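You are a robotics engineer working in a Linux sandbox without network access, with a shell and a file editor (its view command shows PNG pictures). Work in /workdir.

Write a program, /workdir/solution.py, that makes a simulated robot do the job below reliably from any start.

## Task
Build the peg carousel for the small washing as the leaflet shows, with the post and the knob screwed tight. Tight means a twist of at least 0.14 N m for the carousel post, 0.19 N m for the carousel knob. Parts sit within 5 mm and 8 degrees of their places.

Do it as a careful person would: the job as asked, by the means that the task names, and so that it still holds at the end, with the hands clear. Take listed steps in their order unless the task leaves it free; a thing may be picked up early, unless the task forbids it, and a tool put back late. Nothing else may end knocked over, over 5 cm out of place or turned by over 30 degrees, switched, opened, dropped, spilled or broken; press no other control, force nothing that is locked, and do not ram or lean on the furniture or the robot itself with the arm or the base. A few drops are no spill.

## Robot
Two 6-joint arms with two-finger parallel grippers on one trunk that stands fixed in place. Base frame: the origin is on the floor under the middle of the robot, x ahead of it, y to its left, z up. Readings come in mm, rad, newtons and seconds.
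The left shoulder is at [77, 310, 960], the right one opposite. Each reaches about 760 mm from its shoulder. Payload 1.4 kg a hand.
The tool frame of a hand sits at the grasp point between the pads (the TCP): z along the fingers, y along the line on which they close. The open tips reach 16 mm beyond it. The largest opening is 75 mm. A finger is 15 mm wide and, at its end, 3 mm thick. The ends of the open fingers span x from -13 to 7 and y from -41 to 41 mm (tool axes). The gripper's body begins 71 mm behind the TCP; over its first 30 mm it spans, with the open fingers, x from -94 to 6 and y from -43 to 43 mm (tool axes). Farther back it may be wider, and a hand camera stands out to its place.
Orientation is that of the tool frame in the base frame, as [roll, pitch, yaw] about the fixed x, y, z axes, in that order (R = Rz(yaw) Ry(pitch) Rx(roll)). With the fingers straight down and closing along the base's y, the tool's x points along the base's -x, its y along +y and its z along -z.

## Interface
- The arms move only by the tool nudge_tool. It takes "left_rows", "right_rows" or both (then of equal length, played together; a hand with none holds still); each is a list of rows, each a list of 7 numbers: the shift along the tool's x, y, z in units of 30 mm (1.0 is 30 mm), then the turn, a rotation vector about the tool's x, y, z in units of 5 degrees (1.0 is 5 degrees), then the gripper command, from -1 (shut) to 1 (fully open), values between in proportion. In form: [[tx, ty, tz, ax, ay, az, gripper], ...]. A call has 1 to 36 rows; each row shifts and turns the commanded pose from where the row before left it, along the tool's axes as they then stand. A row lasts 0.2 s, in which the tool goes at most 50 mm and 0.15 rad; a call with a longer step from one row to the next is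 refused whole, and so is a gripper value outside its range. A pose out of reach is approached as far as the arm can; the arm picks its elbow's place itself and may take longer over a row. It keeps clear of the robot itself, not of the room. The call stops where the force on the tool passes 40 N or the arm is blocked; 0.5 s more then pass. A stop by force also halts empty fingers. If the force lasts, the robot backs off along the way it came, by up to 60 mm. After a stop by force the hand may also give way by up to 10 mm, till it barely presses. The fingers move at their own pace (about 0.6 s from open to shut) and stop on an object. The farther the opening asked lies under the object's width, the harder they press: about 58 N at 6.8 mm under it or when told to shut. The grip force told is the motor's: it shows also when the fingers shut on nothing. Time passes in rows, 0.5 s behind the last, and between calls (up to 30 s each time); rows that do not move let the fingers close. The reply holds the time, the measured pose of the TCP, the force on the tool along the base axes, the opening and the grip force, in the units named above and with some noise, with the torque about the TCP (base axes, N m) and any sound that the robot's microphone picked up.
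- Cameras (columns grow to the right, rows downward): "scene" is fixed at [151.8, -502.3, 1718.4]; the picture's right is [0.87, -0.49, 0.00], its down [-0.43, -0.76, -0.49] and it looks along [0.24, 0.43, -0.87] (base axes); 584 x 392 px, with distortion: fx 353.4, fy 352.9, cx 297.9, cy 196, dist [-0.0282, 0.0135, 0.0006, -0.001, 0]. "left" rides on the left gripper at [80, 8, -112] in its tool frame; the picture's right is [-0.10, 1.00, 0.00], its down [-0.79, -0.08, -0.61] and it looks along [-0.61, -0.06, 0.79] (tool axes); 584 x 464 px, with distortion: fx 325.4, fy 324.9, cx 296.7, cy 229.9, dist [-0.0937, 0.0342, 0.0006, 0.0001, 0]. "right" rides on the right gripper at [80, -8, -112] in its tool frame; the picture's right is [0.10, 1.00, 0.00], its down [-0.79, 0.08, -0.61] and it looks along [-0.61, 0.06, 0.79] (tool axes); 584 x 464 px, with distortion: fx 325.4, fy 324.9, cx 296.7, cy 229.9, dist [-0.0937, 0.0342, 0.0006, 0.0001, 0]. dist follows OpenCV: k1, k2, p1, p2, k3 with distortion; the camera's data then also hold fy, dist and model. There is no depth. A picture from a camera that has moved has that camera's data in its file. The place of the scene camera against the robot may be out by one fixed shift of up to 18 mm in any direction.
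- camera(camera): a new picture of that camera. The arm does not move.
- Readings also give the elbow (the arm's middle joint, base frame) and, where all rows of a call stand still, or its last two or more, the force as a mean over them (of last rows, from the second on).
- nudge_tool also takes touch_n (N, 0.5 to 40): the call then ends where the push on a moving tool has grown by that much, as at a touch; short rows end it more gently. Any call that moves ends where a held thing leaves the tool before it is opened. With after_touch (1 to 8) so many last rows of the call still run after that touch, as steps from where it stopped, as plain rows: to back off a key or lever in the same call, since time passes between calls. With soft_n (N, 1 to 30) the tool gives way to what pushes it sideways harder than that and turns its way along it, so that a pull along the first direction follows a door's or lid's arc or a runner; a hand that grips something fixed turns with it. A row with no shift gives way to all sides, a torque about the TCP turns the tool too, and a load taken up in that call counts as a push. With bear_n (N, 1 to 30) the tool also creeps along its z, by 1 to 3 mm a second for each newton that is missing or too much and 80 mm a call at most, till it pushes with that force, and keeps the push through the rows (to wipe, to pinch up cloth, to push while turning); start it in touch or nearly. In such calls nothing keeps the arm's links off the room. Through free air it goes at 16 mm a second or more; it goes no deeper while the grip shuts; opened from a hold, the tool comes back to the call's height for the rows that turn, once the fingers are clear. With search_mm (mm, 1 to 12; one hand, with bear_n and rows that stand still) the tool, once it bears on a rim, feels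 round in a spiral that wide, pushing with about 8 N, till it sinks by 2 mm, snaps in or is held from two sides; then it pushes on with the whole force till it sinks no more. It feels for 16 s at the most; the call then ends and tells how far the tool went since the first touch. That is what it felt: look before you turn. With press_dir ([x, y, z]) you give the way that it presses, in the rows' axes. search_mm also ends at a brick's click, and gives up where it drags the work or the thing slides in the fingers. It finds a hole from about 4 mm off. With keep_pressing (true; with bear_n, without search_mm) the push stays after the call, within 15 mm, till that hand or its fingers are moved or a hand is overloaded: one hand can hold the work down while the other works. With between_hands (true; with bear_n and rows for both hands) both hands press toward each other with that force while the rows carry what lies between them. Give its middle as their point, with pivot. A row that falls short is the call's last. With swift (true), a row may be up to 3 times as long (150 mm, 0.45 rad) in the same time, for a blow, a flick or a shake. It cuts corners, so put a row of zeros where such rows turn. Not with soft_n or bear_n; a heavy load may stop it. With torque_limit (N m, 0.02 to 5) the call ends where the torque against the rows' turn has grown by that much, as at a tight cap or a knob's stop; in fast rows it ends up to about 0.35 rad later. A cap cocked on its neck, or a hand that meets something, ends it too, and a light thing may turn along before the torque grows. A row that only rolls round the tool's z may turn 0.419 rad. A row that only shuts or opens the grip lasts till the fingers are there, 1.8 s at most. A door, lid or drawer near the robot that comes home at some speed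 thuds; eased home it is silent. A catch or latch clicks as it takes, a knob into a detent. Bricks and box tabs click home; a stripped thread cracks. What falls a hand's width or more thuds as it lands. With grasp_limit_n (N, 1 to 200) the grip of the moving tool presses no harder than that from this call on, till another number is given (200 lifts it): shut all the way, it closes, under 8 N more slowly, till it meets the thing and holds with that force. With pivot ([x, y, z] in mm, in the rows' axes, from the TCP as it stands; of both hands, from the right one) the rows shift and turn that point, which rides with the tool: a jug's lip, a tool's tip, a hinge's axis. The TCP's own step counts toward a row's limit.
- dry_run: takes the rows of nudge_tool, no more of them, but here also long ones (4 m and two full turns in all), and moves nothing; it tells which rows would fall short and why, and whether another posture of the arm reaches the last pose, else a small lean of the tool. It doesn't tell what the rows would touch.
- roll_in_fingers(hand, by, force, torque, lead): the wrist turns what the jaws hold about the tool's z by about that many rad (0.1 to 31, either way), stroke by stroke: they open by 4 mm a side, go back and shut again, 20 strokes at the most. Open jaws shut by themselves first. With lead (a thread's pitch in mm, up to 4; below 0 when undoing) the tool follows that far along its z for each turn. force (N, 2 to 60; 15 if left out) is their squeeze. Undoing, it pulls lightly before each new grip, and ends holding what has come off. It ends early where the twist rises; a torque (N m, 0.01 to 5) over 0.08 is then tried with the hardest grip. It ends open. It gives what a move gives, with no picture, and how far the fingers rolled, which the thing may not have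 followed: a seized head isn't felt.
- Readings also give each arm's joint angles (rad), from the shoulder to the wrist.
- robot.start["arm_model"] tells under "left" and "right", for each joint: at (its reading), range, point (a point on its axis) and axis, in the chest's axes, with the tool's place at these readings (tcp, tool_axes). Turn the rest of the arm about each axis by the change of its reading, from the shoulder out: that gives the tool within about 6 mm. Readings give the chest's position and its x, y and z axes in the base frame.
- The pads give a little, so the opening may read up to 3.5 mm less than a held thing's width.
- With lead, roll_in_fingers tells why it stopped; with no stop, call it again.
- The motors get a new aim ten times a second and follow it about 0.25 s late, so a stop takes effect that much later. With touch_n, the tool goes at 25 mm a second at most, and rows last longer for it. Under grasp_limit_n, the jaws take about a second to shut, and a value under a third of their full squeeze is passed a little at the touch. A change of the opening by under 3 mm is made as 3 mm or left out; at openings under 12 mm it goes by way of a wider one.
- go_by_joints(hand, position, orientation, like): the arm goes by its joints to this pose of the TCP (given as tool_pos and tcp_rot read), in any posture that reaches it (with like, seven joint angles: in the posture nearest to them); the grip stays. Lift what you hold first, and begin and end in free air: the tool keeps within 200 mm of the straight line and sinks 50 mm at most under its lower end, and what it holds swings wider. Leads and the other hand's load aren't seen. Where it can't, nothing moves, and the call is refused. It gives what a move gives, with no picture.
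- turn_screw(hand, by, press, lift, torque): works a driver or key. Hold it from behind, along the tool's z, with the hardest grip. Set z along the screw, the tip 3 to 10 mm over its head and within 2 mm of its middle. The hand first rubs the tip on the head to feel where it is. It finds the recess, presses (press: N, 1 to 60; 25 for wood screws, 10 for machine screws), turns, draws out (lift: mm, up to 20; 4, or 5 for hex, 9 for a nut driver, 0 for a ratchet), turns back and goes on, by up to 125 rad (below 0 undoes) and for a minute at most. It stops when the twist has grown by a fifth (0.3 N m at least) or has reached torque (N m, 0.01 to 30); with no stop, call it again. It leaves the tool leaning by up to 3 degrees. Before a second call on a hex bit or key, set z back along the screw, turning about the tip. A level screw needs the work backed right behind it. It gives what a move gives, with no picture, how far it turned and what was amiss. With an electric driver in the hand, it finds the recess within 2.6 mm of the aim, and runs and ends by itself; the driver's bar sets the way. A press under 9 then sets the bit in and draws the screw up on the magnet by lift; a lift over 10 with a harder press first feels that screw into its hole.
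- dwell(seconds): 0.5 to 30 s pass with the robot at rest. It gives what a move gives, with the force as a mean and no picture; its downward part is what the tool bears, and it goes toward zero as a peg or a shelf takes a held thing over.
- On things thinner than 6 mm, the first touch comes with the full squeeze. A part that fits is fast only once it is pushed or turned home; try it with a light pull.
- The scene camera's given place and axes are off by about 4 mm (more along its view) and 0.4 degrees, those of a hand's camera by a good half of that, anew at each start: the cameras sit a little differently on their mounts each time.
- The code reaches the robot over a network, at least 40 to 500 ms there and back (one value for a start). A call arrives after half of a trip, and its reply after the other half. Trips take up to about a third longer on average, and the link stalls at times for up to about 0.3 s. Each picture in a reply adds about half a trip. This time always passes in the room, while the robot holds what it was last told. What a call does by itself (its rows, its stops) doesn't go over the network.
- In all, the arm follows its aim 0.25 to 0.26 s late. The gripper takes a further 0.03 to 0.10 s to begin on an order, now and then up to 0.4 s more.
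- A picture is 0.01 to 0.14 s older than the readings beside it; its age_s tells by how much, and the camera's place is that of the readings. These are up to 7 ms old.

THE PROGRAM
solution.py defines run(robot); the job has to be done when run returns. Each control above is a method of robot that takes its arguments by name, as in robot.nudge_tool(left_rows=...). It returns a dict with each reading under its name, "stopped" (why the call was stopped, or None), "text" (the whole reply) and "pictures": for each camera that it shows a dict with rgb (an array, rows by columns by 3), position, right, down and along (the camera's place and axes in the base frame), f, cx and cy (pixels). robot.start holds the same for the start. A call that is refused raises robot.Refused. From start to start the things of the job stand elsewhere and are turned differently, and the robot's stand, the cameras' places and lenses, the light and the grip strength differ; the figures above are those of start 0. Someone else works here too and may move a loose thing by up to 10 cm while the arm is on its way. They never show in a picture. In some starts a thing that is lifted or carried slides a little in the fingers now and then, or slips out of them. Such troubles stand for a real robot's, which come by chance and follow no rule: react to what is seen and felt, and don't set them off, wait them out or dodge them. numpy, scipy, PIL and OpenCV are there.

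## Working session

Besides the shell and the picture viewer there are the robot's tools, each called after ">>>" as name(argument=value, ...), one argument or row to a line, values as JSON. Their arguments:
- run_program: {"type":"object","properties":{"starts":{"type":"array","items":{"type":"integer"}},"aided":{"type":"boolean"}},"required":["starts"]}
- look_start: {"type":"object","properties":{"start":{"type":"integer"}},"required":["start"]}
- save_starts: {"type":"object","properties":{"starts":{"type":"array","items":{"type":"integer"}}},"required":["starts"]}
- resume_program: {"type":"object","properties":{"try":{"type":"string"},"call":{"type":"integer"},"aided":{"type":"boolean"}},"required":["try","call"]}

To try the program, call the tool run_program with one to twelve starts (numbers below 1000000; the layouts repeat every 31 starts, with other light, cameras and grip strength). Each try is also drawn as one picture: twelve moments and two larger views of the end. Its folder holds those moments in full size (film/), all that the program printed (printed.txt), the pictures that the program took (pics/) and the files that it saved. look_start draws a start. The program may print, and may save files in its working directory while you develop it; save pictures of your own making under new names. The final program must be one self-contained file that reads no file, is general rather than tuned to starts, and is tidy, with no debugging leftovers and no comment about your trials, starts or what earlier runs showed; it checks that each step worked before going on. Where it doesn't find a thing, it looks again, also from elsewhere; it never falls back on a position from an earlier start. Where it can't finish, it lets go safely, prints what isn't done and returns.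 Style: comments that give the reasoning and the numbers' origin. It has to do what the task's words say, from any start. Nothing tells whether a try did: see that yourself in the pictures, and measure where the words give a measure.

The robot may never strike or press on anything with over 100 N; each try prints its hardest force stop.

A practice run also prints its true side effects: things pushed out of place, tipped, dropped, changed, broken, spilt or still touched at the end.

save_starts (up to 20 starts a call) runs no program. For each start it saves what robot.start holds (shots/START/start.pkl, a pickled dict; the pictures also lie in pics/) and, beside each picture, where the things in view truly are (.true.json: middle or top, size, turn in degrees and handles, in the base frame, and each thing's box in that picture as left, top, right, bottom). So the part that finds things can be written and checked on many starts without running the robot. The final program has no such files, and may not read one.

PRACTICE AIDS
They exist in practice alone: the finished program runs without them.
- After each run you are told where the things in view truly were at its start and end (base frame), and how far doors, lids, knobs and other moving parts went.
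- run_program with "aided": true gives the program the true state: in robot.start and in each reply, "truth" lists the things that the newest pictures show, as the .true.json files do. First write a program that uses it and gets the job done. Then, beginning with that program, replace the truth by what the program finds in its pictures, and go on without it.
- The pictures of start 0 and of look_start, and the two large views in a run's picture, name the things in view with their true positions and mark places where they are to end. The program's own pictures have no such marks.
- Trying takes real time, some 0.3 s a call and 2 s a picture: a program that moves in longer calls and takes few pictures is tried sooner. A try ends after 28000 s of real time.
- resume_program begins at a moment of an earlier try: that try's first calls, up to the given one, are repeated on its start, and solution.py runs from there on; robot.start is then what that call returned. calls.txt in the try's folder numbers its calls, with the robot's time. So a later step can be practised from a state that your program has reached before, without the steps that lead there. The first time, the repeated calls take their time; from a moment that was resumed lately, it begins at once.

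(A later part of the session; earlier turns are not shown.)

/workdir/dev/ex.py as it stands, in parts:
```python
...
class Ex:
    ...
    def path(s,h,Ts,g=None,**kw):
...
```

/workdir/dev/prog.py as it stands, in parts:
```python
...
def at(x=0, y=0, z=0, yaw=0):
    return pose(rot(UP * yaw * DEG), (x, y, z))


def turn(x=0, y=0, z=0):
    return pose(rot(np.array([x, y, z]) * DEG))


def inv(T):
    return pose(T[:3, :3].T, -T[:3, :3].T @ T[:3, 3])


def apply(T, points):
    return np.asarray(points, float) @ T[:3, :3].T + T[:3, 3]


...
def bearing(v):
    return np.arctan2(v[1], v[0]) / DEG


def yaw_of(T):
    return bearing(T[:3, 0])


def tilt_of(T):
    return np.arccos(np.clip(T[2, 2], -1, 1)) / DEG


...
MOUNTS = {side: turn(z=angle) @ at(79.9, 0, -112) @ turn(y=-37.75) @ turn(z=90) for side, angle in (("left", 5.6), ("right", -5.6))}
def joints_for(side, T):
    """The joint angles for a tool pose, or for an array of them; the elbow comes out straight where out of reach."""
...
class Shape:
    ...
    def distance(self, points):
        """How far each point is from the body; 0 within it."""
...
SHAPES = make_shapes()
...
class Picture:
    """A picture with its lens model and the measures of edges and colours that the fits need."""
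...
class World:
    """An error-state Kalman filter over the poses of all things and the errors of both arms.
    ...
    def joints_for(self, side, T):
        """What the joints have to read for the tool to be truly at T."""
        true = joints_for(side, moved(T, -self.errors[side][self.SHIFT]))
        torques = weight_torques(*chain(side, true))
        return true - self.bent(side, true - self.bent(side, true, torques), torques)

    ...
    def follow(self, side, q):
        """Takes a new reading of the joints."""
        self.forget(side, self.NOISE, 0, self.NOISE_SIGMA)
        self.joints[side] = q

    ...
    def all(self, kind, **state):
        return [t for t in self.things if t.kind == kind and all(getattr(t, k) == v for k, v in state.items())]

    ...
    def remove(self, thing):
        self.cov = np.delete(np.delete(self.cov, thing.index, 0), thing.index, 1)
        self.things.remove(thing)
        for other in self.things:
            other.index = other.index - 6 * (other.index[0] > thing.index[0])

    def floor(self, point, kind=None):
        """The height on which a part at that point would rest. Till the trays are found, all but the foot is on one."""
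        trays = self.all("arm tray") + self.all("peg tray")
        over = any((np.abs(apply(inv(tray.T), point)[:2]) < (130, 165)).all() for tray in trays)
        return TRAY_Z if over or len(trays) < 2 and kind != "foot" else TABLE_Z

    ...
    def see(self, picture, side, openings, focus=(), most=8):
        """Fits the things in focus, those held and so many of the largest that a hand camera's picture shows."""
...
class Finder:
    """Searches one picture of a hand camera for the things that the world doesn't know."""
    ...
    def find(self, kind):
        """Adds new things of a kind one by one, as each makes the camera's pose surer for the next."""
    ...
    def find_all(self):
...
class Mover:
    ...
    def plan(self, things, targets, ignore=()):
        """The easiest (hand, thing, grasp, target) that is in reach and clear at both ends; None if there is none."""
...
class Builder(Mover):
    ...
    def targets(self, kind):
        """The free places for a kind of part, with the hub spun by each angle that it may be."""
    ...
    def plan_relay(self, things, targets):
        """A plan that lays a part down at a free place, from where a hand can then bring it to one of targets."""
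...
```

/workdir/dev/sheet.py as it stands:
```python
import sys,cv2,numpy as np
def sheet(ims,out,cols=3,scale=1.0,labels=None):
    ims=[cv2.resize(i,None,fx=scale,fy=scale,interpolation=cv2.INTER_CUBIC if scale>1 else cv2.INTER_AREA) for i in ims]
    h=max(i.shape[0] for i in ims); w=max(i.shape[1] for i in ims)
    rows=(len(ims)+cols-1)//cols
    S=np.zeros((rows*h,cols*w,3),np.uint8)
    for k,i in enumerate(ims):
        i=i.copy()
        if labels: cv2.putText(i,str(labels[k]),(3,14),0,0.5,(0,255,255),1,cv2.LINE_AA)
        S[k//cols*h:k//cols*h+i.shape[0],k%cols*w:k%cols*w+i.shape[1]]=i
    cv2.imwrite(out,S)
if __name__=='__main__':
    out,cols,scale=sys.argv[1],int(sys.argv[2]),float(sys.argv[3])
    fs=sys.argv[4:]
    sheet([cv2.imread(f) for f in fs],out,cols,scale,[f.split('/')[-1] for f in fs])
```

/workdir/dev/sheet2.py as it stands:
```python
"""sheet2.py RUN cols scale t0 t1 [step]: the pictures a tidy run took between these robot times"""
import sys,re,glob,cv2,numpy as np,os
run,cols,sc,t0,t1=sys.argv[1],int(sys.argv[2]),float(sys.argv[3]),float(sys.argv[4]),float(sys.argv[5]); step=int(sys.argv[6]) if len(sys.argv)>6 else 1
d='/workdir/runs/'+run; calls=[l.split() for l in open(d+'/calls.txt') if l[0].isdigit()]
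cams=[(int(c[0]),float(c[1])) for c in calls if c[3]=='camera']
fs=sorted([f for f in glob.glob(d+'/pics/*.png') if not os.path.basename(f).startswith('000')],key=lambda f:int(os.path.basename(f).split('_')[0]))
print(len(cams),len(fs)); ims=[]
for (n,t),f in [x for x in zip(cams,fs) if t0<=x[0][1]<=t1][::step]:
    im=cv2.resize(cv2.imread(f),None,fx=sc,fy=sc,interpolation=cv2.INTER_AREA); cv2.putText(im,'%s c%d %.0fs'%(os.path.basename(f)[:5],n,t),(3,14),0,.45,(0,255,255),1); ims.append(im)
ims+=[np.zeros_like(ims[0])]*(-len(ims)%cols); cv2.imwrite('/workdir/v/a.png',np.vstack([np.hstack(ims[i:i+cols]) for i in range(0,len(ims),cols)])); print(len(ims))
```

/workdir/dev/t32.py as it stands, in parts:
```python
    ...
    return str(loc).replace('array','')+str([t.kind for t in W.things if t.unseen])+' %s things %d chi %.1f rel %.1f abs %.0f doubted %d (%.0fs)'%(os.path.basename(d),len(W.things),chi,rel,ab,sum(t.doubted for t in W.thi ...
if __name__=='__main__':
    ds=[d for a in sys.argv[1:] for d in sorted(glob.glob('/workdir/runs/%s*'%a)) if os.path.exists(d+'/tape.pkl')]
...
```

```bash
cd /workdir/dev; sed -n 146,250p src/c_picture.py; grep -n "arm\b\|ARM_RESTS\|TENON_X\|EYE_X" src/b_shapes.py
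```

```text
def colour_share(picture, shape, T, others):
    """The share of a shape's unhidden core that shows its colour; 1 where that can't be told."""
    if shape.colour is None:
        return 1.0
    X = apply(T, shape.core)
    X = X[(X[:, 2] > 20) & picture.shows(picture.pixels(X))]
    X = X[unhidden(X, others)]
    return float(picture.sample(picture.colour_map(shape.colour), picture.pixels(X)).mean()) if len(X) > 3 else 1.0


class Fit:
    """The pose of a shape against the camera that best joins its edges with a guess and its covariance.

    step is the change from the guess, in the shape's axes. info and pull are the edges' own normal
    equations for that step, and quality is the share of the edges that were found where they belong.
    """
    EDGE_SIGMA = 0.7  # px; an edge point scatters by 0.3 px, but neighbours err alike

    def __init__(self, picture, shape, guess, cov, others):
        self.picture, self.shape, self.guess, self.others = picture, shape, guess, others
        self.root = np.linalg.cholesky(cov + spread(1e-3, 1e-3))
        self.step, self.quality, self.colour, self.reach = np.zeros(6), 0.0, 0.0, 0
        self.points, self.tangents = seen_edges(picture, shape, guess, others)
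        self.count = len(self.points)
        if self.count < 12:
            return
        trials = [self.refine(step, reaches) for step, reaches in self.starts()]
        self.step = max(trials, key=lambda t: t[0] - 0.002 * self.surprise(t[1]) ** 2)[1]
        self.points, self.tangents = seen_edges(picture, shape, self.pose(), others)
        self.count = len(self.points)
        if self.count >= 12:
            self.quality, self.step, self.info, self.pull = self.refine(self.step, (2, 1.5))
            self.colour = colour_share(picture, shape, self.pose(), others)

    def pose(self, step=None):
        return self.guess @ from_step(self.step if step is None else step)

    def surprise(self, step):
        """The length of a step in standard deviations of the guess."""
        return np.linalg.norm(np.linalg.solve(self.root, step))

    def good(self, least=0):
        """More is asked of a wide search or an unlikely result. Shade takes most of a colour, and all of a pale one."""
        wide = np.clip((self.reach - 8) / 12, 0, 1)
        least = max(least, 0.52 + 0.13 * wide, min(0.06 * self.surprise(self.step) + 0.34, 0.8))
        return self.quality > least and (self.colour > 0.12 + 0.45 * wide or self.shape.colour == "pale")

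    def share(self):
        """How much of the shape is in the picture and not hidden by others."""
        return self.count / len(self.shape.own_edges(inv(self.pose())[:3, 3], 10000)[0])

    def rates(self, T, points):
        """How the pixels of points move with a step of the shape: n by 2 by 6."""
        J = self.picture.pixel_rates(apply(T, points)) @ T[:3, :3]
        return np.concatenate([J, np.cross(points[:, None], J)], 2)

    def starts(self):
        """Steps to refine from: a search over shifts in the picture and over the largest other motions."""
        every = slice(None, None, 1 + len(self.points) // 150)
        points, tangents = self.points[every], self.tangents[every]
        G = self.rates(self.guess, points) @ self.root
        shift = G.mean(0)
        rest = (G - shift).reshape(-1, 6)
        sizes, modes = np.linalg.eigh(rest.T @ rest / len(points))
        sizes = np.sqrt(np.maximum(sizes, 0))
        shift_cov = shift @ shift.T + 0.25 * np.eye(2)
        self.reach = reach = int(min(3.5 * np.sqrt(np.linalg.eigvalsh(shift_cov)[1]) + 1, 70))
        if reach < 4 and sizes[-1] < 0.8:
            return [(np.zeros(6), (3, 2))]
        grids = [np.linspace(-2, 2, 1 + 2 * min(int(size * 0.8), most)) if size > 1.25 else [0]
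                 for size, most in zip(sizes[:-4:-1], (4, 2, 1))]
        offsets = np.stack(np.meshgrid(*[np.arange(-reach, reach + 1)] * 2), -1)
        found = []
        for weights in itertools.product(*grids):
            z = modes[:, :-4:-1] @ weights
            z -= shift.T @ np.linalg.solve(shift_cov, shift @ z)
            T = self.pose(self.root @ z)
            u, normals, _ = self.picture.edge_pixels(apply(T, points), tangents @ T[:3, :3].T)
            scores = self.picture.shifted_mean(self.picture.edge_maps(), self.picture.bins(normals), u, reach)
            scores -= 0.003 * (((offsets @ np.linalg.inv(shift_cov)) * offsets).sum(-1) + z @ z)
            for _ in range(2):
                best = offsets[np.unravel_index(scores.argmax(), scores.shape)]
                found.append((scores.max(), best, self.root @ (z + shift.T @ np.linalg.solve(shift_cov, best))))
                scores[np.abs(offsets - best).max(-1) < 5] = -1
        found.sort(key=lambda f: -f[0])
        rivals = [f for f in found if np.abs(f[1] - found[0][1]).max() >= 5 and f[0] > 0.7 * found[0][0]]
        return [(f[2], (4, 3, 3, 2, 2) if sizes[-1] > 1 else (3, 2, 2)) for f in found[:2] + rivals[:2]]

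    def refine(self, step, reaches):
        for reach in reaches:
            T = self.pose(step)
            u, normals, length = self.picture.edge_pixels(apply(T, self.points), self.tangents @ T[:3, :3].T)
            offset, contrast = self.picture.find_edges(u, normals, reach)
            J = np.einsum("nk,nkj->nj", normals, self.rates(T, self.points))
            J -= np.c_[J[:, :3] @ skew(step[3:]), J[:, :3] @ skew(step[:3]) + J[:, 3:] @ skew(step[3:])] / 2  # the step's own bend
            room = np.minimum(length * self.shape.spacing / 3, 1)  # samples closer than 3 px tell the same
            trust = room * np.clip((contrast - 2) / 14, 0, 1) * self.picture.shows(u) / self.EDGE_SIGMA ** 2
            target, miss = offset + J @ step, offset
            for _ in range(3):
                weight = trust / (1 + (3 * miss / reach) ** 2) ** 2
                info, pull = J.T @ (J * weight[:, None]), J.T @ (weight * target)
                step = self.root @ np.linalg.solve(np.eye(6) + self.root.T @ info @ self.root, self.root.T @ pull)
                miss = target - J @ step
        quality = np.sum(room * np.clip((contrast - 2) / 6, 0, 1) * np.exp(-miss ** 2)) / room.sum()
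        return float(quality), step, info, pull
166:TENON_X, EYE_X = -55.5, 52.8  # along an arm
169:ARM_RESTS = [at(6, y) for y in range(-134, 87, 44)]
181:    arm = Shape("teal").box(-63, -48.5, -4.85, 4.85, 0, 34).box(-63, 42.5, -4.85, 4.85, 22.6, 34)
182:    arm.socket(at(EYE_X), 14.6, 11.6, 2.95, 20.4, 34).rect(-63, 42.5, 9.7, 34, sides=(0, 2, 3))
183:    arm.rect(-48.5, 42.5, 9.7, 22.6, sides=(0, 2)).rect(-63, -48.5, 9.7, 0)
184:    arm.uprights([-63], 9.7, 0, 34).uprights([-48.5], 9.7, 0, 22.6)
201:    for T in ARM_RESTS:
202:        T = T @ at(EYE_X)
205:           "hub": hub.cored((10, 44), (18, 2)), "arm": arm.cored([(-55, 0, 28), (40, 0, 28)], [(-55, 0, 5), (-55, 0, 20)]),
207:           "peg tray": peg_tray, "arm tray": arm_tray,
253:    """Balls that cover the forearm and the wrist with its yaw motor, in the base frame."""
254:    forearm = [(*p, 45) for p in np.linspace(points[2], points[3], 6)]
255:    return np.array(forearm + [(*(points[4] + axes[4] * out), 36) for out in (45, 72)])
```

```bash
cd /workdir/dev; export OMP_NUM_THREADS=1; cat > t50.py <<'E'
"""t50.py RUN lastsurveypic first last: replays a tidy run's survey pictures, then searches later pictures with all arms unknown"""
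from dl import *; import glob,os
def load(f):
    d=json.load(open(f[:-4]+'.json')); d['rgb']=cv2.imread(f)[...,::-1].copy(); return Picture(d)
def pics(run): return sorted([(int(os.path.basename(f).split('_')[0]),os.path.basename(f)[:-4].split('_')[1],f) for f in glob.glob('/workdir/runs/%s/pics/*t.png'%run)])
OP={'left':75,'right':75}
def survey(run,n):
    c='/tmp/w50_%s.pkl'%run
    if os.path.exists(c):
        W=pickle.load(open(c,'rb'))
        for t in W.things: t.shape=SHAPES[t.kind]
        return W
    P=pics(run); W=World({s:joints_for(s,load(f).given@inv(MOUNTS[s])) for k,s,f in P[:2]}); home=dict(W.joints)
    for k,s,f in P[2:]:
        if k>n: break
        p=load(f); W.follow(s,joints_for(s,p.given@inv(MOUNTS[s]))); o='left' if s=='right' else 'right'; W.follow(o,home[o])
        W.see(p,s,OP,most=30); Finder(W,p,s,OP,0.8).find_all(); print(k,s,len(W.things),flush=True)
        if len(W.things)>=19: break
    W.follow('right',home['right']); pickle.dump(W,open(c,'wb')); return W
if __name__=='__main__':
    run=sys.argv[1]; W0=survey(run,int(sys.argv[2])); print([(t.kind,t.T[:2,3].round().tolist()) for t in W0.things if t.kind in('arm','arm tray')])
    prog.note=lambda *a: print('   ',*a)
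    for k,s,f in pics(run):
        if int(sys.argv[3])<=k<=int(sys.argv[4]) and s=='left':
            W=copy.deepcopy(W0)
            for t in W.things: t.shape=SHAPES[t.kind]
            for a in sorted(W.all('arm'),key=lambda a:a.T[0,3])[:int(sys.argv[5])]: W.remove(a)
            p=load(f); W.follow(s,joints_for(s,p.given@inv(MOUNTS[s]))); W.see(p,s,OP,most=30); n=len(W.things); F=Finder(W,p,s,OP,0.7); print(k); F.find('arm')
            print('   ->',[(t.T[:3,3].round(),round(yaw_of(t.T)),round(tilt_of(t.T))) for t in W.things[n:]],np.round(F.hints))
E
python3 t50.py 041_start326 73 435 456 3
```

```text
4 right 2
9 right 6
12 right 9
15 right 9
18 right 9
21 right 9
24 right 9
27 right 9
30 right 9
33 right 10
36 right 10
38 right 10
41 left 10
44 left 16
47 left 17
50 left 18
52 left 18
55 left 18
57 left 18
59 left 18
62 left 18
64 left 18
66 left 18
69 left 18
71 left 19
[('arm', [437.0, 581.0]), ('arm', [393.0, 584.0]), ('arm', [349.0, 587.0]), ('arm', [481.0, 577.0]), ('arm tray', [484.0, 584.0]), ('arm', [569.0, 571.0]), ('arm', [525.0, 574.0])]
438
    find arm [139 109] 0.68/1.0/0 0.92/0.9/0 0.62/1.0/10 0.73/0.9/10 0.52/0.9/90 0.57/0.9/90 0.60/1.0/90 0.57/0.9/90
    find arm [181  67] 0.45/1.0/0 0.44/1.0/0 0.54/1.0/10 0.55/1.0/10 0.54/1.0/90 0.56/1.0/90 0.59/1.0/90 0.62/1.0/90
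    find arm [135 128] 0.65/0.8/0 0.96/0.6/0 0.71/0.8/10 0.80/0.6/10 0.47/0.8/90 0.50/0.8/90 0.49/0.9/90 0.56/0.8/90
    find arm [193  67] 0.37/1.0/0 0.43/1.0/0 0.49/1.0/10 0.55/1.0/10 0.52/1.0/90 0.48/1.0/90 0.59/1.0/90 0.49/1.0/90
    find arm [188  66] 0.41/1.0/0 0.43/1.0/0 0.54/1.0/10 0.55/1.0/10 0.55/1.0/90 0.56/1.0/90 0.59/1.0/90 0.62/1.0/90
    find arm [176  64] 0.44/1.0/0 0.44/1.0/0 0.51/1.0/10 0.53/1.0/10 0.54/1.0/90 0.57/1.0/90 0.55/1.0/90 0.62/1.0/90
    find arm [125 122] 0.71/0.7/0 0.96/0.6/0 0.68/0.7/10 0.84/0.6/10 0.60/0.7/90 0.53/0.8/90 0.65/0.7/90 0.58/0.7/90
    find arm [197  64] 0.36/1.0/0 0.44/1.0/0 0.48/1.0/10 0.46/1.0/10 0.48/1.0/90 0.48/1.0/90 0.58/1.0/90 0.48/1.0/90
    find arm [159  68] 0.37/1.0/0 0.36/1.0/0 0.42/1.0/10 0.47/1.0/10 0.42/1.0/90 0.52/1.0/90 0.46/1.0/90 0.51/1.0/90
    find arm [128 128] 0.71/0.7/0 0.96/0.6/0 0.68/0.8/10 0.84/0.6/10 0.55/0.7/90 0.64/0.8/90 0.67/0.8/90 0.57/0.8/90
   -> [(array([484., 578., 761.]), -95, 0)] [[385. 597. 768.]
 [523. 581. 789.]
 [379. 603. 768.]
 [385. 597. 768.]
 [385. 590. 768.]
 [523. 576. 789.]
 [377. 606. 768.]
 [398. 567. 768.]
 [529. 578. 789.]]
441
    find arm [132 128] 0.62/0.7/0 0.86/0.7/0 0.67/0.7/10 0.65/0.6/10 0.50/0.7/90 0.58/0.7/90 0.56/0.8/90 0.67/0.6/90
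    find arm [158  85] 0.47/0.9/0 0.49/1.0/0 0.59/0.9/10 0.56/1.0/10 0.61/0.9/90 0.67/1.0/90 0.72/0.9/90 0.74/0.9/90
    find arm [150  84] 0.46/0.9/0 0.48/1.0/0 0.54/1.0/10 0.56/1.0/10 0.61/0.9/90 0.55/1.0/90 0.72/0.9/90 0.60/1.0/90
    find arm [170  85] 0.44/0.9/0 0.37/1.0/0 0.60/0.9/10 0.50/1.0/10 0.62/0.9/90 0.58/1.0/90 0.68/0.9/90 0.69/0.9/90
    find arm [119 120] 0.63/0.8/0 0.93/0.7/0 0.71/0.7/10 0.80/0.7/10 0.51/0.7/90 0.54/0.7/90 0.57/0.7/90 0.75/0.6/90
    find arm [128 124] 0.60/0.7/0 0.85/0.7/0 0.56/0.8/10 0.68/0.6/10 0.50/0.7/90 0.54/0.7/90 0.56/0.8/90 0.65/0.6/90
   -> [] [[485. 598. 789.]
 [384. 592. 768.]
 [386. 590. 768.]
 [376. 604. 768.]
 [483. 579. 789.]
 [480. 584. 789.]]
443
    find arm [153  34] 0.40/1.0/0 0.43/1.0/0 0.49/1.0/10 0.54/1.0/10 0.44/1.0/90 0.48/1.0/90 0.52/1.0/90 0.47/1.0/90
    find arm [162  32] 0.40/1.0/0 0.42/1.0/0 0.48/1.0/10 0.49/1.0/10 0.41/1.0/90 0.49/1.0/90 0.54/1.0/90 0.34/1.0/90
    find arm [148  35] 0.41/1.0/0 0.43/1.0/0 0.51/1.0/10 0.54/1.0/10 0.46/1.0/90 0.49/1.0/90 0.51/1.0/90 0.47/1.0/90
    find arm [170  30] 0.36/1.0/0 0.33/1.0/0 0.41/1.0/10 0.42/1.0/10 0.36/1.0/90 0.44/1.0/90 0.48/1.0/90 0.39/1.0/90
    find arm [144  32] 0.42/1.0/0 0.39/1.0/0 0.49/1.0/10 0.54/1.0/10 0.44/1.0/90 0.49/1.0/90 0.50/1.0/90 0.47/1.0/90
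    find arm [128  39] 0.39/1.0/0 0.39/1.0/0 0.42/1.0/10 0.40/1.0/10 0.40/1.0/90 0.41/1.0/90 0.40/1.0/90 0.47/1.0/90
    find arm [192  29] 0.21/1.0/0 0.28/1.0/10 0.34/1.0/90 0.29/1.0/90
    find arm [127  32] 0.38/1.0/0 0.38/1.0/0 0.42/1.0/10 0.40/1.0/10 0.40/1.0/90 0.41/1.0/90 0.41/1.0/90 0.48/1.0/90
   -> [] [[377. 591. 780.]
 [376. 601. 768.]
 [377. 591. 780.]
 [377. 590. 780.]]
445
    find arm [188  32] 0.44/0.9/0 0.48/1.0/0 0.53/0.9/10 0.59/1.0/10 0.52/1.0/90 0.44/1.0/90 0.51/0.8/90 0.51/1.0/90
    find arm [193  34] 0.43/1.0/0 0.47/1.0/0 0.53/1.0/10 0.59/1.0/10 0.52/1.0/90 0.43/1.0/90 0.55/0.8/90 0.46/1.0/90
    find arm [197  37] 0.43/1.0/0 0.45/1.0/0 0.51/1.0/10 0.59/1.0/10 0.27/1.0/90 0.39/1.0/90 0.47/0.9/90 0.41/1.0/90
    find arm [181  26] 0.46/0.9/0 0.46/0.9/0 0.54/0.9/10 0.55/0.9/10 0.50/1.0/90 0.44/1.0/90 0.51/0.8/90 0.51/1.0/90
   -> [] [[379. 593. 780.]
 [380. 593. 780.]
 [376. 595. 780.]
 [383. 579. 780.]]
447
    find arm [153  35] 0.50/1.0/0 0.52/1.0/0 0.63/1.0/10 0.66/1.0/10 0.48/1.0/90 0.46/1.0/90 0.56/1.0/90 0.54/1.0/90
    find arm [160  35] 0.42/1.0/0 0.53/1.0/0 0.63/1.0/10 0.66/1.0/10 0.47/1.0/90 0.52/1.0/90 0.55/1.0/90 0.54/1.0/90
    find arm [145  32] 0.52/1.0/0 0.48/1.0/0 0.62/1.0/10 0.66/1.0/10 0.49/1.0/90 0.52/1.0/90 0.56/1.0/90 0.56/1.0/90
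    find arm [140  32] 0.47/1.0/0 0.47/1.0/0 0.55/1.0/10 0.55/1.0/10 0.48/1.0/90 0.44/1.0/90 0.50/1.0/90 0.49/1.0/90
    find arm [128  35] 0.37/1.0/0 0.38/1.0/0 0.48/1.0/10 0.43/1.0/10 0.44/1.0/90 0.44/1.0/90 0.38/1.0/90 0.46/1.0/90
    find arm [127  29] 0.37/1.0/0 0.39/1.0/0 0.48/1.0/10 0.45/1.0/10 0.45/1.0/90 0.44/1.0/90 0.39/1.0/90 0.41/1.0/90
    find arm [105  79] 0.00/1.0/10 0.00/1.0/90 0.00/1.0/90
   -> [] [[376. 590. 780.]
 [376. 596. 780.]
 [378. 588. 780.]
 [385. 579. 780.]]
449
    find arm [155  40] 0.39/1.0/0 0.40/1.0/0 0.53/1.0/10 0.55/1.0/10 0.45/1.0/90 0.49/1.0/90 0.52/1.0/90 0.50/1.0/90
    find arm [160  41] 0.38/1.0/0 0.40/1.0/0 0.53/1.0/10 0.55/1.0/10 0.46/1.0/90 0.49/1.0/90 0.51/1.0/90 0.45/1.0/90
    find arm [150  40] 0.40/1.0/0 0.40/1.0/0 0.52/1.0/10 0.54/1.0/10 0.46/1.0/90 0.49/1.0/90 0.52/1.0/90 0.50/1.0/90
    find arm [128  39] 0.36/1.0/0 0.35/1.0/0 0.39/1.0/10 0.40/1.0/10 0.43/1.0/90 0.41/1.0/90 0.43/1.0/90 0.44/1.0/90
    find arm [193  46] 0.24/1.0/0 0.31/1.0/10 0.33/1.0/90 0.28/1.0/90
    find arm [128  32] 0.36/1.0/0 0.38/1.0/0 0.40/1.0/10 0.40/1.0/10 0.43/1.0/90 0.40/1.0/90 0.38/1.0/90 0.40/1.0/90
   -> [] [[376. 591. 780.]
 [376. 594. 780.]
 [376. 590. 780.]]
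451
    find arm [157 131] 0.72/0.9/0 0.95/0.9/0 0.74/0.9/10 0.85/0.8/10 0.54/0.9/90 0.66/0.9/90 0.55/1.0/90 0.57/1.0/90
    find arm [156 114] 0.78/0.8/0 0.93/0.9/0 0.71/0.9/10 0.83/0.9/10 0.57/0.9/90 0.66/0.9/90 0.56/0.9/90 0.66/0.9/90
    find arm [153  53] 0.49/1.0/0 0.54/0.9/0 0.54/1.0/10 0.68/0.9/10 0.49/1.0/90 0.48/1.0/90 0.56/1.0/90 0.55/1.0/90
    find arm [157  48] 0.49/1.0/0 0.54/0.9/0 0.54/1.0/10 0.67/1.0/10 0.49/1.0/90 0.48/1.0/90 0.55/1.0/90 0.55/1.0/90
    find arm [163  41] 0.45/1.0/0 0.55/0.9/0 0.47/0.9/10 0.62/0.9/10 0.43/1.0/90 0.55/0.9/90 0.52/1.0/90 0.50/1.0/90
    find arm [141  64] 0.45/1.0/0 0.49/0.9/0 0.49/1.0/10 0.54/1.0/10 0.51/1.0/90 0.44/1.0/90 0.49/1.0/90 0.50/1.0/90
    find arm [174  32] 0.42/0.9/0 0.39/0.9/0 0.46/0.9/10 0.41/0.9/10 0.52/0.9/90 0.31/0.8/90 0.37/1.0/90 0.50/0.8/90
    find arm [128  71] 0.36/0.9/0 0.42/1.0/10
    find arm [ 11 113] 0.27/1.0/0 0.26/0.9/90
   -> [(array([526., 574., 761.]), -94, 0), (array([482., 577., 761.]), -94, 0)] [[380. 592. 780.]
 [381. 593. 780.]
 [374. 605. 780.]
 [391. 576. 780.]
 [367. 618. 768.]]
454
    find arm [158  39] 0.51/1.0/0 0.53/1.0/0 0.63/1.0/10 0.68/1.0/10 0.47/1.0/90 0.52/1.0/90 0.55/1.0/90 0.54/1.0/90
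    find arm [153  40] 0.51/1.0/0 0.53/1.0/0 0.63/1.0/10 0.68/1.0/10 0.47/1.0/90 0.51/1.0/90 0.55/1.0/90 0.53/1.0/90
    find arm [167  38] 0.41/1.0/0 0.50/1.0/0 0.52/1.0/10 0.57/1.0/10 0.44/1.0/90 0.48/1.0/90 0.51/1.0/90 0.42/1.0/90
    find arm [128  43] 0.37/1.0/0 0.36/1.0/0 0.44/1.0/10 0.43/1.0/90 0.36/1.0/90 0.40/1.0/90 0.42/1.0/90
   -> [] [[375. 592. 780.]
 [376. 590. 780.]
 [367. 604. 780.]]
456
    find arm [158  86] 0.43/0.9/0 0.42/0.9/0 0.59/0.9/10 0.54/1.0/10 0.49/0.9/90 0.55/0.9/90 0.57/0.9/90 0.61/0.9/90
    find arm [141  86] 0.37/0.9/0 0.38/0.9/0 0.48/0.9/10 0.48/1.0/10 0.46/0.9/90 0.48/1.0/90 0.48/0.9/90 0.48/1.0/90
    find arm [164  87] 0.42/0.9/0 0.42/0.9/0 0.60/0.9/10 0.53/0.9/10 0.49/0.9/90 0.54/0.9/90 0.56/0.9/90 0.61/0.9/90
    find arm [128  84] 0.29/1.0/0 0.30/1.0/0 0.38/1.0/10 0.39/1.0/10 0.41/1.0/90 0.38/1.0/90 0.36/1.0/90 0.40/1.0/90
   -> [] [[381. 594. 768.]
 [380. 598. 768.]]
```

```bash
cd /workdir/dev; python3 - <<'E'
import cv2,numpy as np,glob
def c(f,x,y,w,h,k=2.2,flip=True):
    im=cv2.imread(f)[y:y+h,x:x+w]; im=cv2.resize(im,None,fx=k,fy=k,interpolation=cv2.INTER_CUBIC); return im[::-1,::-1] if flip else im
d='/workdir/runs/041_start326/pics/'
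a=np.hstack([c(d+'441_left.png',170,70,290,220),c(d+'449_left.png',150,0,290,220)])
b=np.hstack([c(d+'451_left.png',150,0,290,220),c(d+'445_left.png',200,0,290,220)])
cv2.imwrite('/workdir/v/a.png',np.vstack([a,b]))
E
ls /workdir/runs/041_start300/film; python3 sheet2.py 041_start300 6 0.4 600 1220 5; cp /workdir/v/a.png /workdir/v/b.png; python3 - <<'E'
import cv2,numpy as np,glob
def c(f,x,y,w,h,k=2.2,flip=True):
    im=cv2.imread(f)[y:y+h,x:x+w]; im=cv2.resize(im,None,fx=k,fy=k,interpolation=cv2.INTER_CUBIC); return im[::-1,::-1] if flip else im
d='/workdir/runs/041_start326/pics/'
a=np.hstack([c(d+'441_left.png',170,70,290,220),c(d+'449_left.png',150,0,290,220)])
b=np.hstack([c(d+'451_left.png',150,0,290,220),c(d+'445_left.png',200,0,290,220)])
cv2.imwrite('/workdir/v/a.png',np.vstack([a,b]))
E
```

```text
00_0s.png
01_44s.png
02_71s.png
03_154s.png
04_220s.png
05_281s.png
06_404s.png
07_500s.png
08_684s.png
09_944s.png
10_1053s.png
11_1221s.png
179 179
24
```

View /workdir/v/a.png

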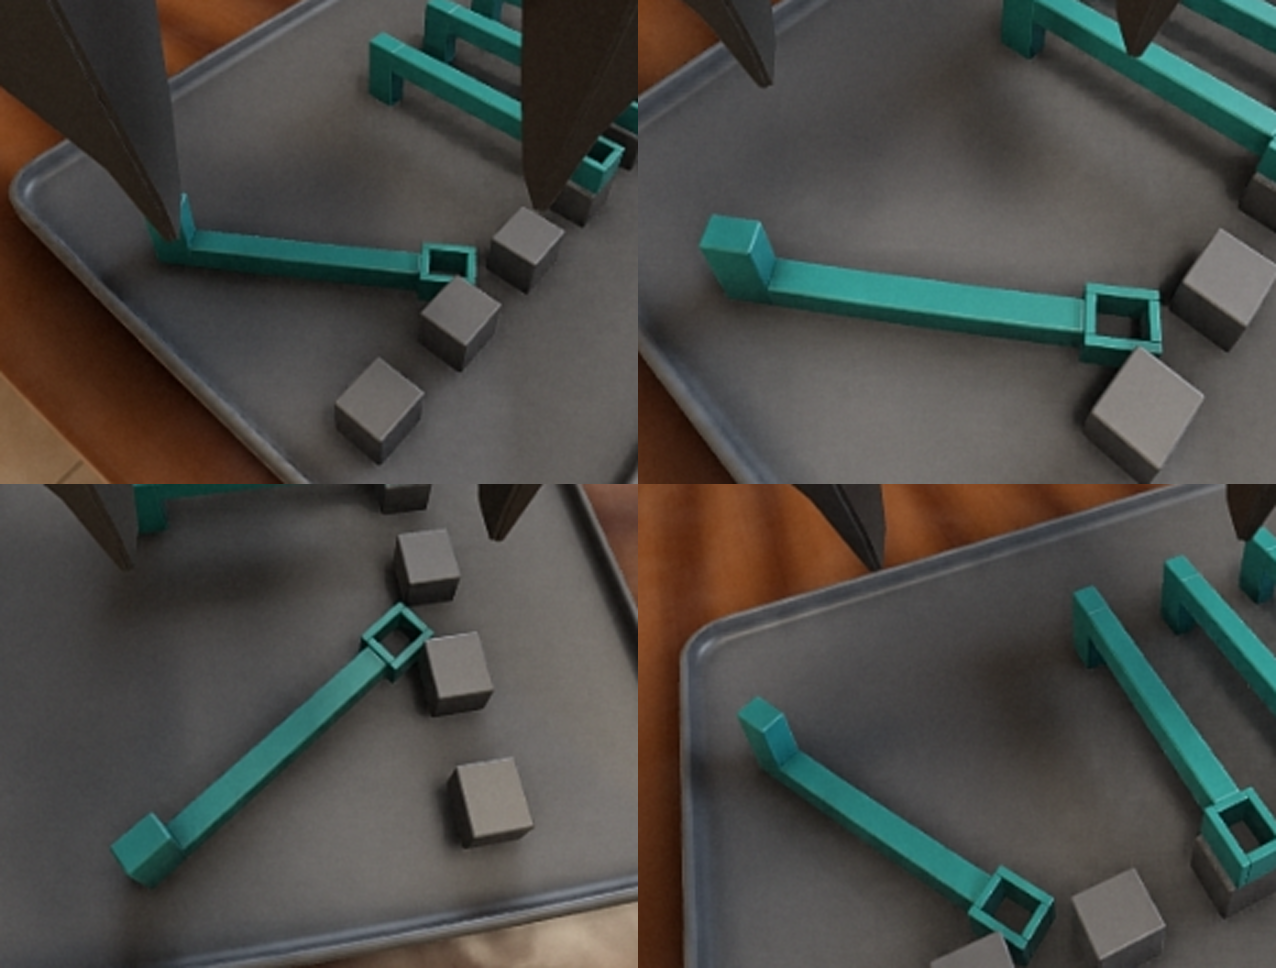

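View /workdir/v/b.png

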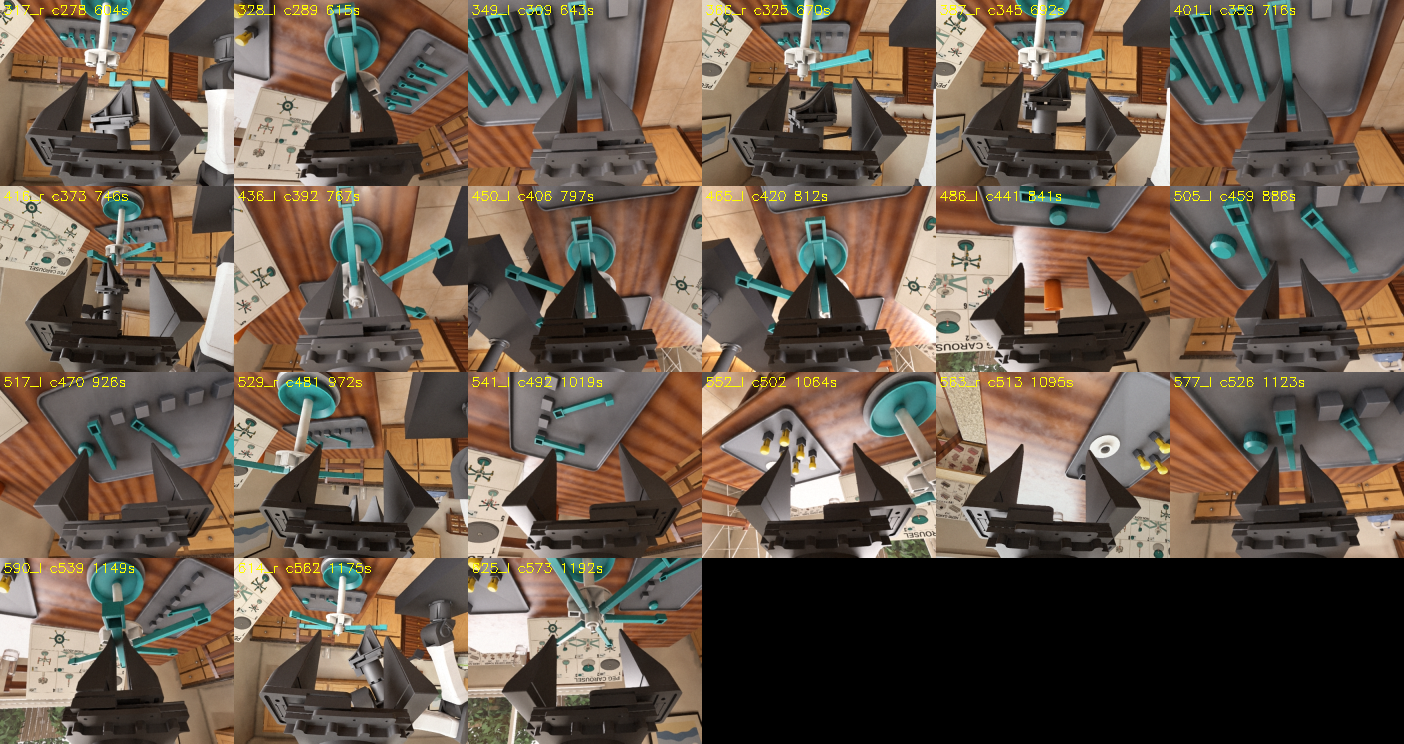

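```bash
cd /workdir/dev; cat t46.py t30.py; sed -n 160,255p src/b_shapes.py; ls /workdir/runs/039_start124/*.pkl | xargs -n1 basename | tr '\n' ' '
```

```text
from t30 import *
import multiprocessing as mp
prog.note=lambda *a:None
def place(run,ck,kind,seed,first):
    M=load(run,ck); W=M.world; rng=np.random.default_rng(seed); th=W.all(kind,fitted=False)[0]
    rests=[at(yaw=y)@r for r,_ in RESTS[kind][first:] for y in range(0,360,20)]
    home=th.T[:2,3]; foot=W.one('foot').T[:2,3]
    for _ in range(5000):
        p=home+rng.uniform(0,0.6)*(foot-home)+rng.normal(size=2)*45; r=rests[rng.integers(len(rests))]
        T=at(*p,W.floor(np.r_[p,0]))@at(*-apply(r,th.shape.middle)[:2])@r
        pts=apply(T,th.shape.skin); pts[:,2]=np.maximum(pts[:,2],T[2,3]-r[2,3]+2)
        if all(t.shape.distance(apply(inv(t.T),pts)).min()>0.5 for t in W.things if t is not th): break
    th.T=T; return M,th
def one(a):
    run,ck,kind,seed=a; M,th=place(*a,int(sys.argv[3])); W=M.world; T=th.T
    tg=M.targets(kind); pl=M.plan([th],tg); rl=None if pl else M.plan_relay([th],tg)
    s='%s %s %s yaw %.0f -> %s'%(run[4:],kind,apply(T,th.shape.middle).round(),bearing(T[:3,2] if kind!='arm' else T[:3,0]),'direct' if pl else 'relay' if rl else 'NONE')
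    if not pl and not rl:
        for h in M.hands.values():
            ways=cached(grasps,kind,True); P=T@np.array([g.first for g in ways]); c=strain(h,(P,P@BACK,at(z=HEIGHTS[kind][0])@P)); R=Room(h,[th],())
            gaps=[min(R.clearance(h.joints(Q),cached(hand_balls,round(g.opening))) for Q in (T@g.first,T@g.first@BACK)) for g,k in zip(ways,c) if k<np.inf]
            s+=' | %s reach %d clear %d best %.1f'%(h.side,len(gaps),sum(g>.5 for g in gaps),max(gaps,default=-99))
        rest=at(z=-W.floor(T[:3,3]))@at(*-T[:2,3])@T
        s+=' ghosts %d'%len(list(M.free_places(th,[at(yaw=a)@rest for a in range(0,360,30)],45)))
    return s
if __name__=='__main__':
    runs=['039_start%d'%n for n in (124,125,126,127,129,138,139,151,152,153,154)]; n=0
    with mp.Pool(2) as p:
        for s in p.imap(one,[(r,sys.argv[2],sys.argv[1],i*7+k) for i,r in enumerate(runs) for k in range(int(sys.argv[4]))]):
            n+='NONE' not in s
            if 'NONE' in s: print(s,flush=True)
    print(n,'of',len(runs)*int(sys.argv[4]))
from hz import *
import hz
hz.TAPE[0]=False; hz.LOG[0]=sys.stdout
def load(run,ck):
    M,n=pickle.load(open('/workdir/runs/%s/ck_%s.pkl'%(run,ck),'rb'))
    for t in M.world.things: t.shape=SHAPES[t.kind]
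    M.__dict__.setdefault("misses",[]); M.world.__dict__.setdefault("handled",set()); M.failures=0
    return M
if __name__=='__main__':
  for run,ck,kind,off in (('036_start14','01','post',[-0.12,0.21,-0.52,0.85,0.39,-0.02]),('036_start60','09','disc',[.17,-.08,-.17,.21,.09,.14])):
    M=load(run,ck); W=M.world
    h,th,g,tg=M.plan(W.all(kind),M.targets(kind))
    T=tg.T@g.T; drop=HEIGHTS[kind][1]
    print(run,h.side,[ (h.joints(P)/DEG).round(0) for P in (T,T@BACK,raised(T,drop))],[round(float(W.joint_room(h.side,h.joints(P))),3) for P in (T,T@BACK,raised(T,drop))],[round(float(W.joint_room(h.side,W.rough_joints(h.side,P))),3) for P in (T,T@BACK,raised(T,drop))])
    th.T=inv(g.T)@from_step(np.array(off)*[1,1,1,DEG,DEG,DEG]); th.holder=h.side
    local=cached(hand_balls,round(g.width+16)); R=Room(h,(),())
    for t in M.targets(kind):
        T=t.T@inv(th.T); poses=[raised(T,3),raised(T,3)@BACK,raised(T,drop)]
        rm=[round(float(W.joint_room(h.side,W.rough_joints(h.side,P))),3) for P in poses]
        if min(rm)>0: print(round(yaw_of(t.T)),rm,[round(R.clearance(h.joints(P),local),1) for P in poses])
        return d


# The kit's measures, taken from close pictures of its parts. Each part's origin is under its middle.
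TABLE_Z, TRAY_Z = 755.0, 761.0
SOCKETS = [at(yaw=60 * k) @ at(31) for k in range(6)]  # on the hub
TENON_X, EYE_X = -55.5, 52.8  # along an arm
PEG_HOLDERS = [at(x, y) for y in (-124.2, -62.2, -0.2) for x in (-95, -33)]  # from their tray's middle
POST_HOLDER = at(85, 116)
ARM_RESTS = [at(6, y) for y in range(-134, 87, 44)]


def make_shapes():
    foot = Shape("pale", 3.5).turned(
        [(0, 0), (75, 0), (75, 16), (71, 20), (8.5, 20), (8.5, 23.7), (3.1, 23.7), (3.1, 32), (0, 32)], faint=(1,))
    dish = Shape("teal", 3.5).turned([(10, 0), (56, 0), (66, 22), (62.9, 22), (53.9, 3.9), (10, 3.9), (10, 0)], (6,))
    post = Shape("pale").turned([(0, 0), (11, 0), (11, 11.5), (11, 150), (7, 150), (7, 200.6), (5.5, 202), (3.8, 202),
                                 (3.8, 209), (3, 210), (0, 210)], faint=(4, 6, 7, 8))
    hub = Shape("pale").turned([(7.5, 0), (44, 0), (44, 4), (12, 4), (12, 47.8), (7.5, 47.8), (7.5, 0)], (0, 3, 6))
    for T in SOCKETS:
        hub.socket(T, 16.1, 11.1, 2.65, 4, 25.9, lower_edges=False)
    arm = Shape("teal").box(-63, -48.5, -4.85, 4.85, 0, 34).box(-63, 42.5, -4.85, 4.85, 22.6, 34)
    arm.socket(at(EYE_X), 14.6, 11.6, 2.95, 20.4, 34).rect(-63, 42.5, 9.7, 34, sides=(0, 2, 3))
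    arm.rect(-48.5, 42.5, 9.7, 22.6, sides=(0, 2)).rect(-63, -48.5, 9.7, 0)
    arm.uprights([-63], 9.7, 0, 34).uprights([-48.5], 9.7, 0, 22.6)
    disc = Shape("pale").turned([(12.7, 0), (41, 0), (41, 3), (18, 3), (18, 13.8), (12.7, 13.8), (12.7, 0)], (6,))
    knob = Shape("teal", 2).turned([(0, 0), (17, 0), (17, 17), (12.1, 21.7), (0, 21.7)])
    peg = Shape("yellow", 2).turned([(0, 50), (10.5, 50), (10.5, 61), (8, 64), (0, 64)], faint=(2,))
    peg.box(-4.5, 4.5, -4.9, 4.9, 0, 50).box(-6.5, 6.5, -4.9, 4.9, 3, 50).uprights((-6.5, 6.5), 9.8, 4, 48).rect(-4.5, 4.5, 9.8, 0)
    for y in (-4.9, 4.9):  # the wide faces show the round spring and the gap over it
        spring = [(2.8 * np.sin(a), y, 27 + 2.8 * np.cos(a)) for a in np.linspace(0.6, 5.7, 5)]
        for a, b in [*itertools.pairwise(spring), ((1, y, 31), (2.1, y, 46)), ((-1, y, 31), (-2.1, y, 46))]:
            peg.line(a, b)
    peg_tray, arm_tray = Shape(None, 3), Shape(None, 3)
    for tray in (peg_tray, arm_tray):
        for s in (-1, 1):
            tray.box(*sorted((s * 127, s * 134)), -169, 169, -6, 10).box(-134, 134, *sorted((s * 162, s * 169)), -6, 10)
        tray.box(-134, 134, -169, 169, -6, -1)
    for T in PEG_HOLDERS:
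        peg_tray.socket(T, 15.2, 11.8, 2.7, 0, 23.8)
    peg_tray.socket(POST_HOLDER, 24.1, 24.1, 2.55, 0, 40)
    for T in ARM_RESTS:
        T = T @ at(EYE_X)
        arm_tray.box(-10, 10, -9.8, 9.8, 0, 20.4, T).rect(-10, 10, 19.6, 20.4, T).uprights((-10, 10), 19.6, 0, 20, T)
    kit = {"foot": foot.cored((30, 18), (60, 18)), "dish": dish.cored((30, 2), (48, 2)), "post": post.cored([(0, 0, 10), (0, 0, 195)]),
           "hub": hub.cored((10, 44), (18, 2)), "arm": arm.cored([(-55, 0, 28), (40, 0, 28)], [(-55, 0, 5), (-55, 0, 20)]),
           "disc": disc.cored((30, 2)), "knob": knob.cored((8, 13)), "peg": peg.cored((7, 52), [(-4, 0, 4), (-4, 0, 44)], [(4, 0, 4), (4, 0, 44)]),
           "peg tray": peg_tray, "arm tray": arm_tray,
           "leaflet": Shape().box(0, 10, -250, 250, 0, 330, turn(y=15)).rect(0, 10, 500, 0)}
    return {kind: shape.finished() for kind, shape in kit.items()}


SHAPES = make_shapes()
SLEEVE = Shape().box(-9, 9, -9, 9, -1, 24)  # stands for a peg's holder before the tray is found

# A finger's cross-sections as the cameras show them: z, x from, x to and thickness, in tool axes.
FINGER = [(16, -7, 6, 3.5), (0, -20, 6.5, 6), (-12, -32, 7, 7.8), (-30, -55, 7.6, 14), (-47, -100, 8.2, 20.5),
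          (-64, -102, 10, 26)]


def hand_outline(opening):
    """The gripper, a little enlarged, as that which hides things from its own camera."""
    hand = Shape().box(-100, 13, -opening / 2 - 31, opening / 2 + 31, -135, -60)
    for s, (a, b) in itertools.product((-1, 1), zip(FINGER, FINGER[1:])):
        hand.hull([(x, s * (opening / 2 + y), z) for z, x0, x1, thick in (a, b) for x in (x0, x1) for y in (0, thick)], 1.2)
    return hand


def finger_edges(opening):
    """The fingers' straight edges; where they show tells how the camera sits on the hand."""
    fingers = Shape(None, 2.2)
    for s in (-1, 1):
        for a, b in (((6, 3.5, 14), (6.3, 7.3, -9)), ((7.1, 9.05, -17), (8.1, 20.4, -47)), ((6, 0, 15.7), (6, 3, 15.7)),
                     ((-9.7, 0.4, 12), (-29.9, 1.5, -8)), ((5.4, 0.4, 12), (8.3, 1.5, -40))):
            fingers.line(*[(x, s * (opening / 2 + y), z) for x, y, z in (a, b)])
    return fingers


def hand_balls(opening):
    """Balls (x, y, z, radius) that cover the fingers, the gripper's body and the camera on its stalk."""
    balls = []
    table = np.array(FINGER)[::-1]
    for z in (16, 12, 8, 4, 0, -5, -10, -16, -23, -30, -38, -47, -56, -64):
        x0, x1, thick = (np.interp(z, table[:, 0], table[:, k]) for k in (1, 2, 3))
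        for x, y, s in itertools.product(np.linspace(x0, x1, 2 + int((x1 - x0) / (6 - z / 7))), (0, thick), (-1, 1)):
            balls.append((x, s * (opening / 2 + y), z, 0))
    balls = [(x, y, z, max(0, -z / 12)) for x, y, z, _ in balls]  # farther from the tips, more room is left
    balls += [(x, y, z, 15) for x in range(-84, 1, 21) for y in (-33, -11, 11, 33) for z in (-72, -90)]
    balls += [(-44, 0, z, 38) for z in (-105, -135, -165)] + [(x, 0, -114, 15) for x in (-5, 10, 25, 40, 55)]
    return np.array(balls + [(84, 0, -117, 29)])


def link_balls(points, axes):
    """Balls that cover the forearm and the wrist with its yaw motor, in the base frame."""
    forearm = [(*p, 45) for p in np.linspace(points[2], points[3], 6)]
    return np.array(forearm + [(*(points[4] + axes[4] * out), 36) for out in (45, 72)])
ck_00.pkl ck_00f.pkl ck_01.pkl ck_02.pkl ck_02t.pkl ck_03.pkl ck_04.pkl ck_05.pkl ck_06.pkl ck_07.pkl ck_08.pkl ck_09.pkl ck_10.pkl ck_11.pkl ck_11t.pkl ck_12.pkl ck_13.pkl ck_14.pkl ck_15.pkl ck_16.pkl ck_17.pkl ck_end.pkl looks.pkl tape.pkl 
```

```bash
cd /workdir/dev; export OMP_NUM_THREADS=1; cat > t51.py <<'E'
"""t51.py ck pose n: plans for the next arm, moved by up to 100 mm; pose: eye, side, back"""
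from t30 import *
import multiprocessing as mp
prog.note=lambda *a:None
POSES={'eye':[at(-48.5)@turn(y=10.4)@at(48.5)],'side':[at(z=6.8)@turn(y=-1.8)@turn(x=s) for s in(-90,90)],'back':[at(z=34)@turn(x=180)]}
def place(run,ck,how,seed):
    M=load(run,ck); W=M.world; rng=np.random.default_rng(seed); th=min(W.all('arm',fitted=False),key=lambda t:t.T[0,3]); home=th.T[:2,3]
    for _ in range(5000):
        a=rng.uniform(0,7); p=home+rng.uniform(30,100)*np.array([np.cos(a),np.sin(a)]); r=at(yaw=yaw_of(th.T)+rng.uniform(-110,110))@POSES[how][rng.integers(len(POSES[how]))]
        T=at(*p,W.floor(np.r_[p,0]))@at(*-apply(r,th.shape.middle)[:2])@r
        pts=apply(T,th.shape.skin); pts[:,2]=np.maximum(pts[:,2],T[2,3]-r[2,3]+2)
        if all(t.shape.distance(apply(inv(t.T),pts)).min()>0.5 for t in W.things if t is not th): break
    th.T=T; return M,th
def one(a):
    run,ck,how,seed=a; M,th=place(*a); W=M.world; T=th.T; t0=time.time()
    tg=M.targets('arm'); pl=M.plan([th],tg); rl=None if pl else M.plan_relay([th],tg); p=pl or rl
    return '%s %s yaw %.0f -> %s %s (%.0fs)'%(run[4:],apply(T,th.shape.middle).round(),bearing(T[:3,0]),'direct' if pl else 'relay' if rl else 'NONE',p and (p[0].side,p[2].cost,p[3].spin,p[3].T[:2,3].round()),time.time()-t0)
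if __name__=='__main__':
    runs=['039_start%d'%n for n in (124,125,126,127,129,138,139,151,152,153,154)]; n=0
    with mp.Pool(2) as p:
        for s in p.imap(one,[(r,sys.argv[1],sys.argv[2],i*7+k) for i,r in enumerate(runs) for k in range(int(sys.argv[3]))]):
            n+='NONE' not in s
            if 'NONE' in s or len(sys.argv)>4: print(s,flush=True)
    print(n,'of',len(runs)*int(sys.argv[3]))
E
time python3 t51.py 08 side 2 v
```

```text
start124 [529. 505. 768.] yaw 174 -> relay ('left', 10, 0, array([375.,   3.])) (1s)
start124 [524. 502. 768.] yaw -11 -> NONE None (9s)
start125 [470. 530. 768.] yaw 161 -> relay ('left', 20, 0, array([347.,  62.])) (1s)
start125 [451. 526. 768.] yaw -130 -> relay ('left', 30, 0, array([347.,  17.])) (1s)
start126 [410. 461. 768.] yaw -77 -> relay ('left', 20, 0, array([351., -88.])) (6s)
start126 [345. 562. 768.] yaw 12 -> relay ('left', 0, 0, array([261., 182.])) (1s)
start127 [487. 378. 768.] yaw -69 -> relay ('left', 10, 0, array([388.,  60.])) (1s)
start127 [532. 416. 768.] yaw 177 -> relay ('left', 10, 0, array([433.,  60.])) (3s)
start129 [486. 410. 768.] yaw -66 -> relay ('left', 0, 0, array([349., 397.])) (9s)
start129 [539. 405. 768.] yaw -112 -> relay ('left', 0, 0, array([484., 172.])) (7s)
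start138 [548. 650. 768.] yaw -0 -> NONE None (5s)
start138 [520. 628. 768.] yaw -0 -> relay ('left', 20, 0, array([369., -57.])) (2s)
start139 [466. 344. 768.] yaw -97 -> NONE None (5s)
start139 [422. 428. 768.] yaw -97 -> relay ('left', 10, 0, array([346.,   8.])) (1s)
start151 [519. 575. 768.] yaw -115 -> relay ('left', 20, 0, array([393., 100.])) (1s)
start151 [572. 609. 768.] yaw 174 -> relay ('left', 40, 0, array([393., 100.])) (1s)
start152 [377. 564. 768.] yaw -135 -> relay ('left', 0, 0, array([339., 131.])) (2s)
start152 [397. 538. 768.] yaw -98 -> relay ('left', 0, 0, array([249., 131.])) (1s)
start153 [401. 440. 768.] yaw -117 -> relay ('left', 0, 0, array([391., 413.])) (2s)
start153 [457. 419. 768.] yaw 177 -> relay ('left', 0, 0, array([436., 503.])) (4s)
start154 [448. 528. 768.] yaw -128 -> relay ('left', 0, 0, array([347., 103.])) (1s)
start154 [506. 557. 768.] yaw -31 -> NONE None (8s)
18 of 22
real	0m40.062s
user	1m12.281s
sys	0m0.550s
```

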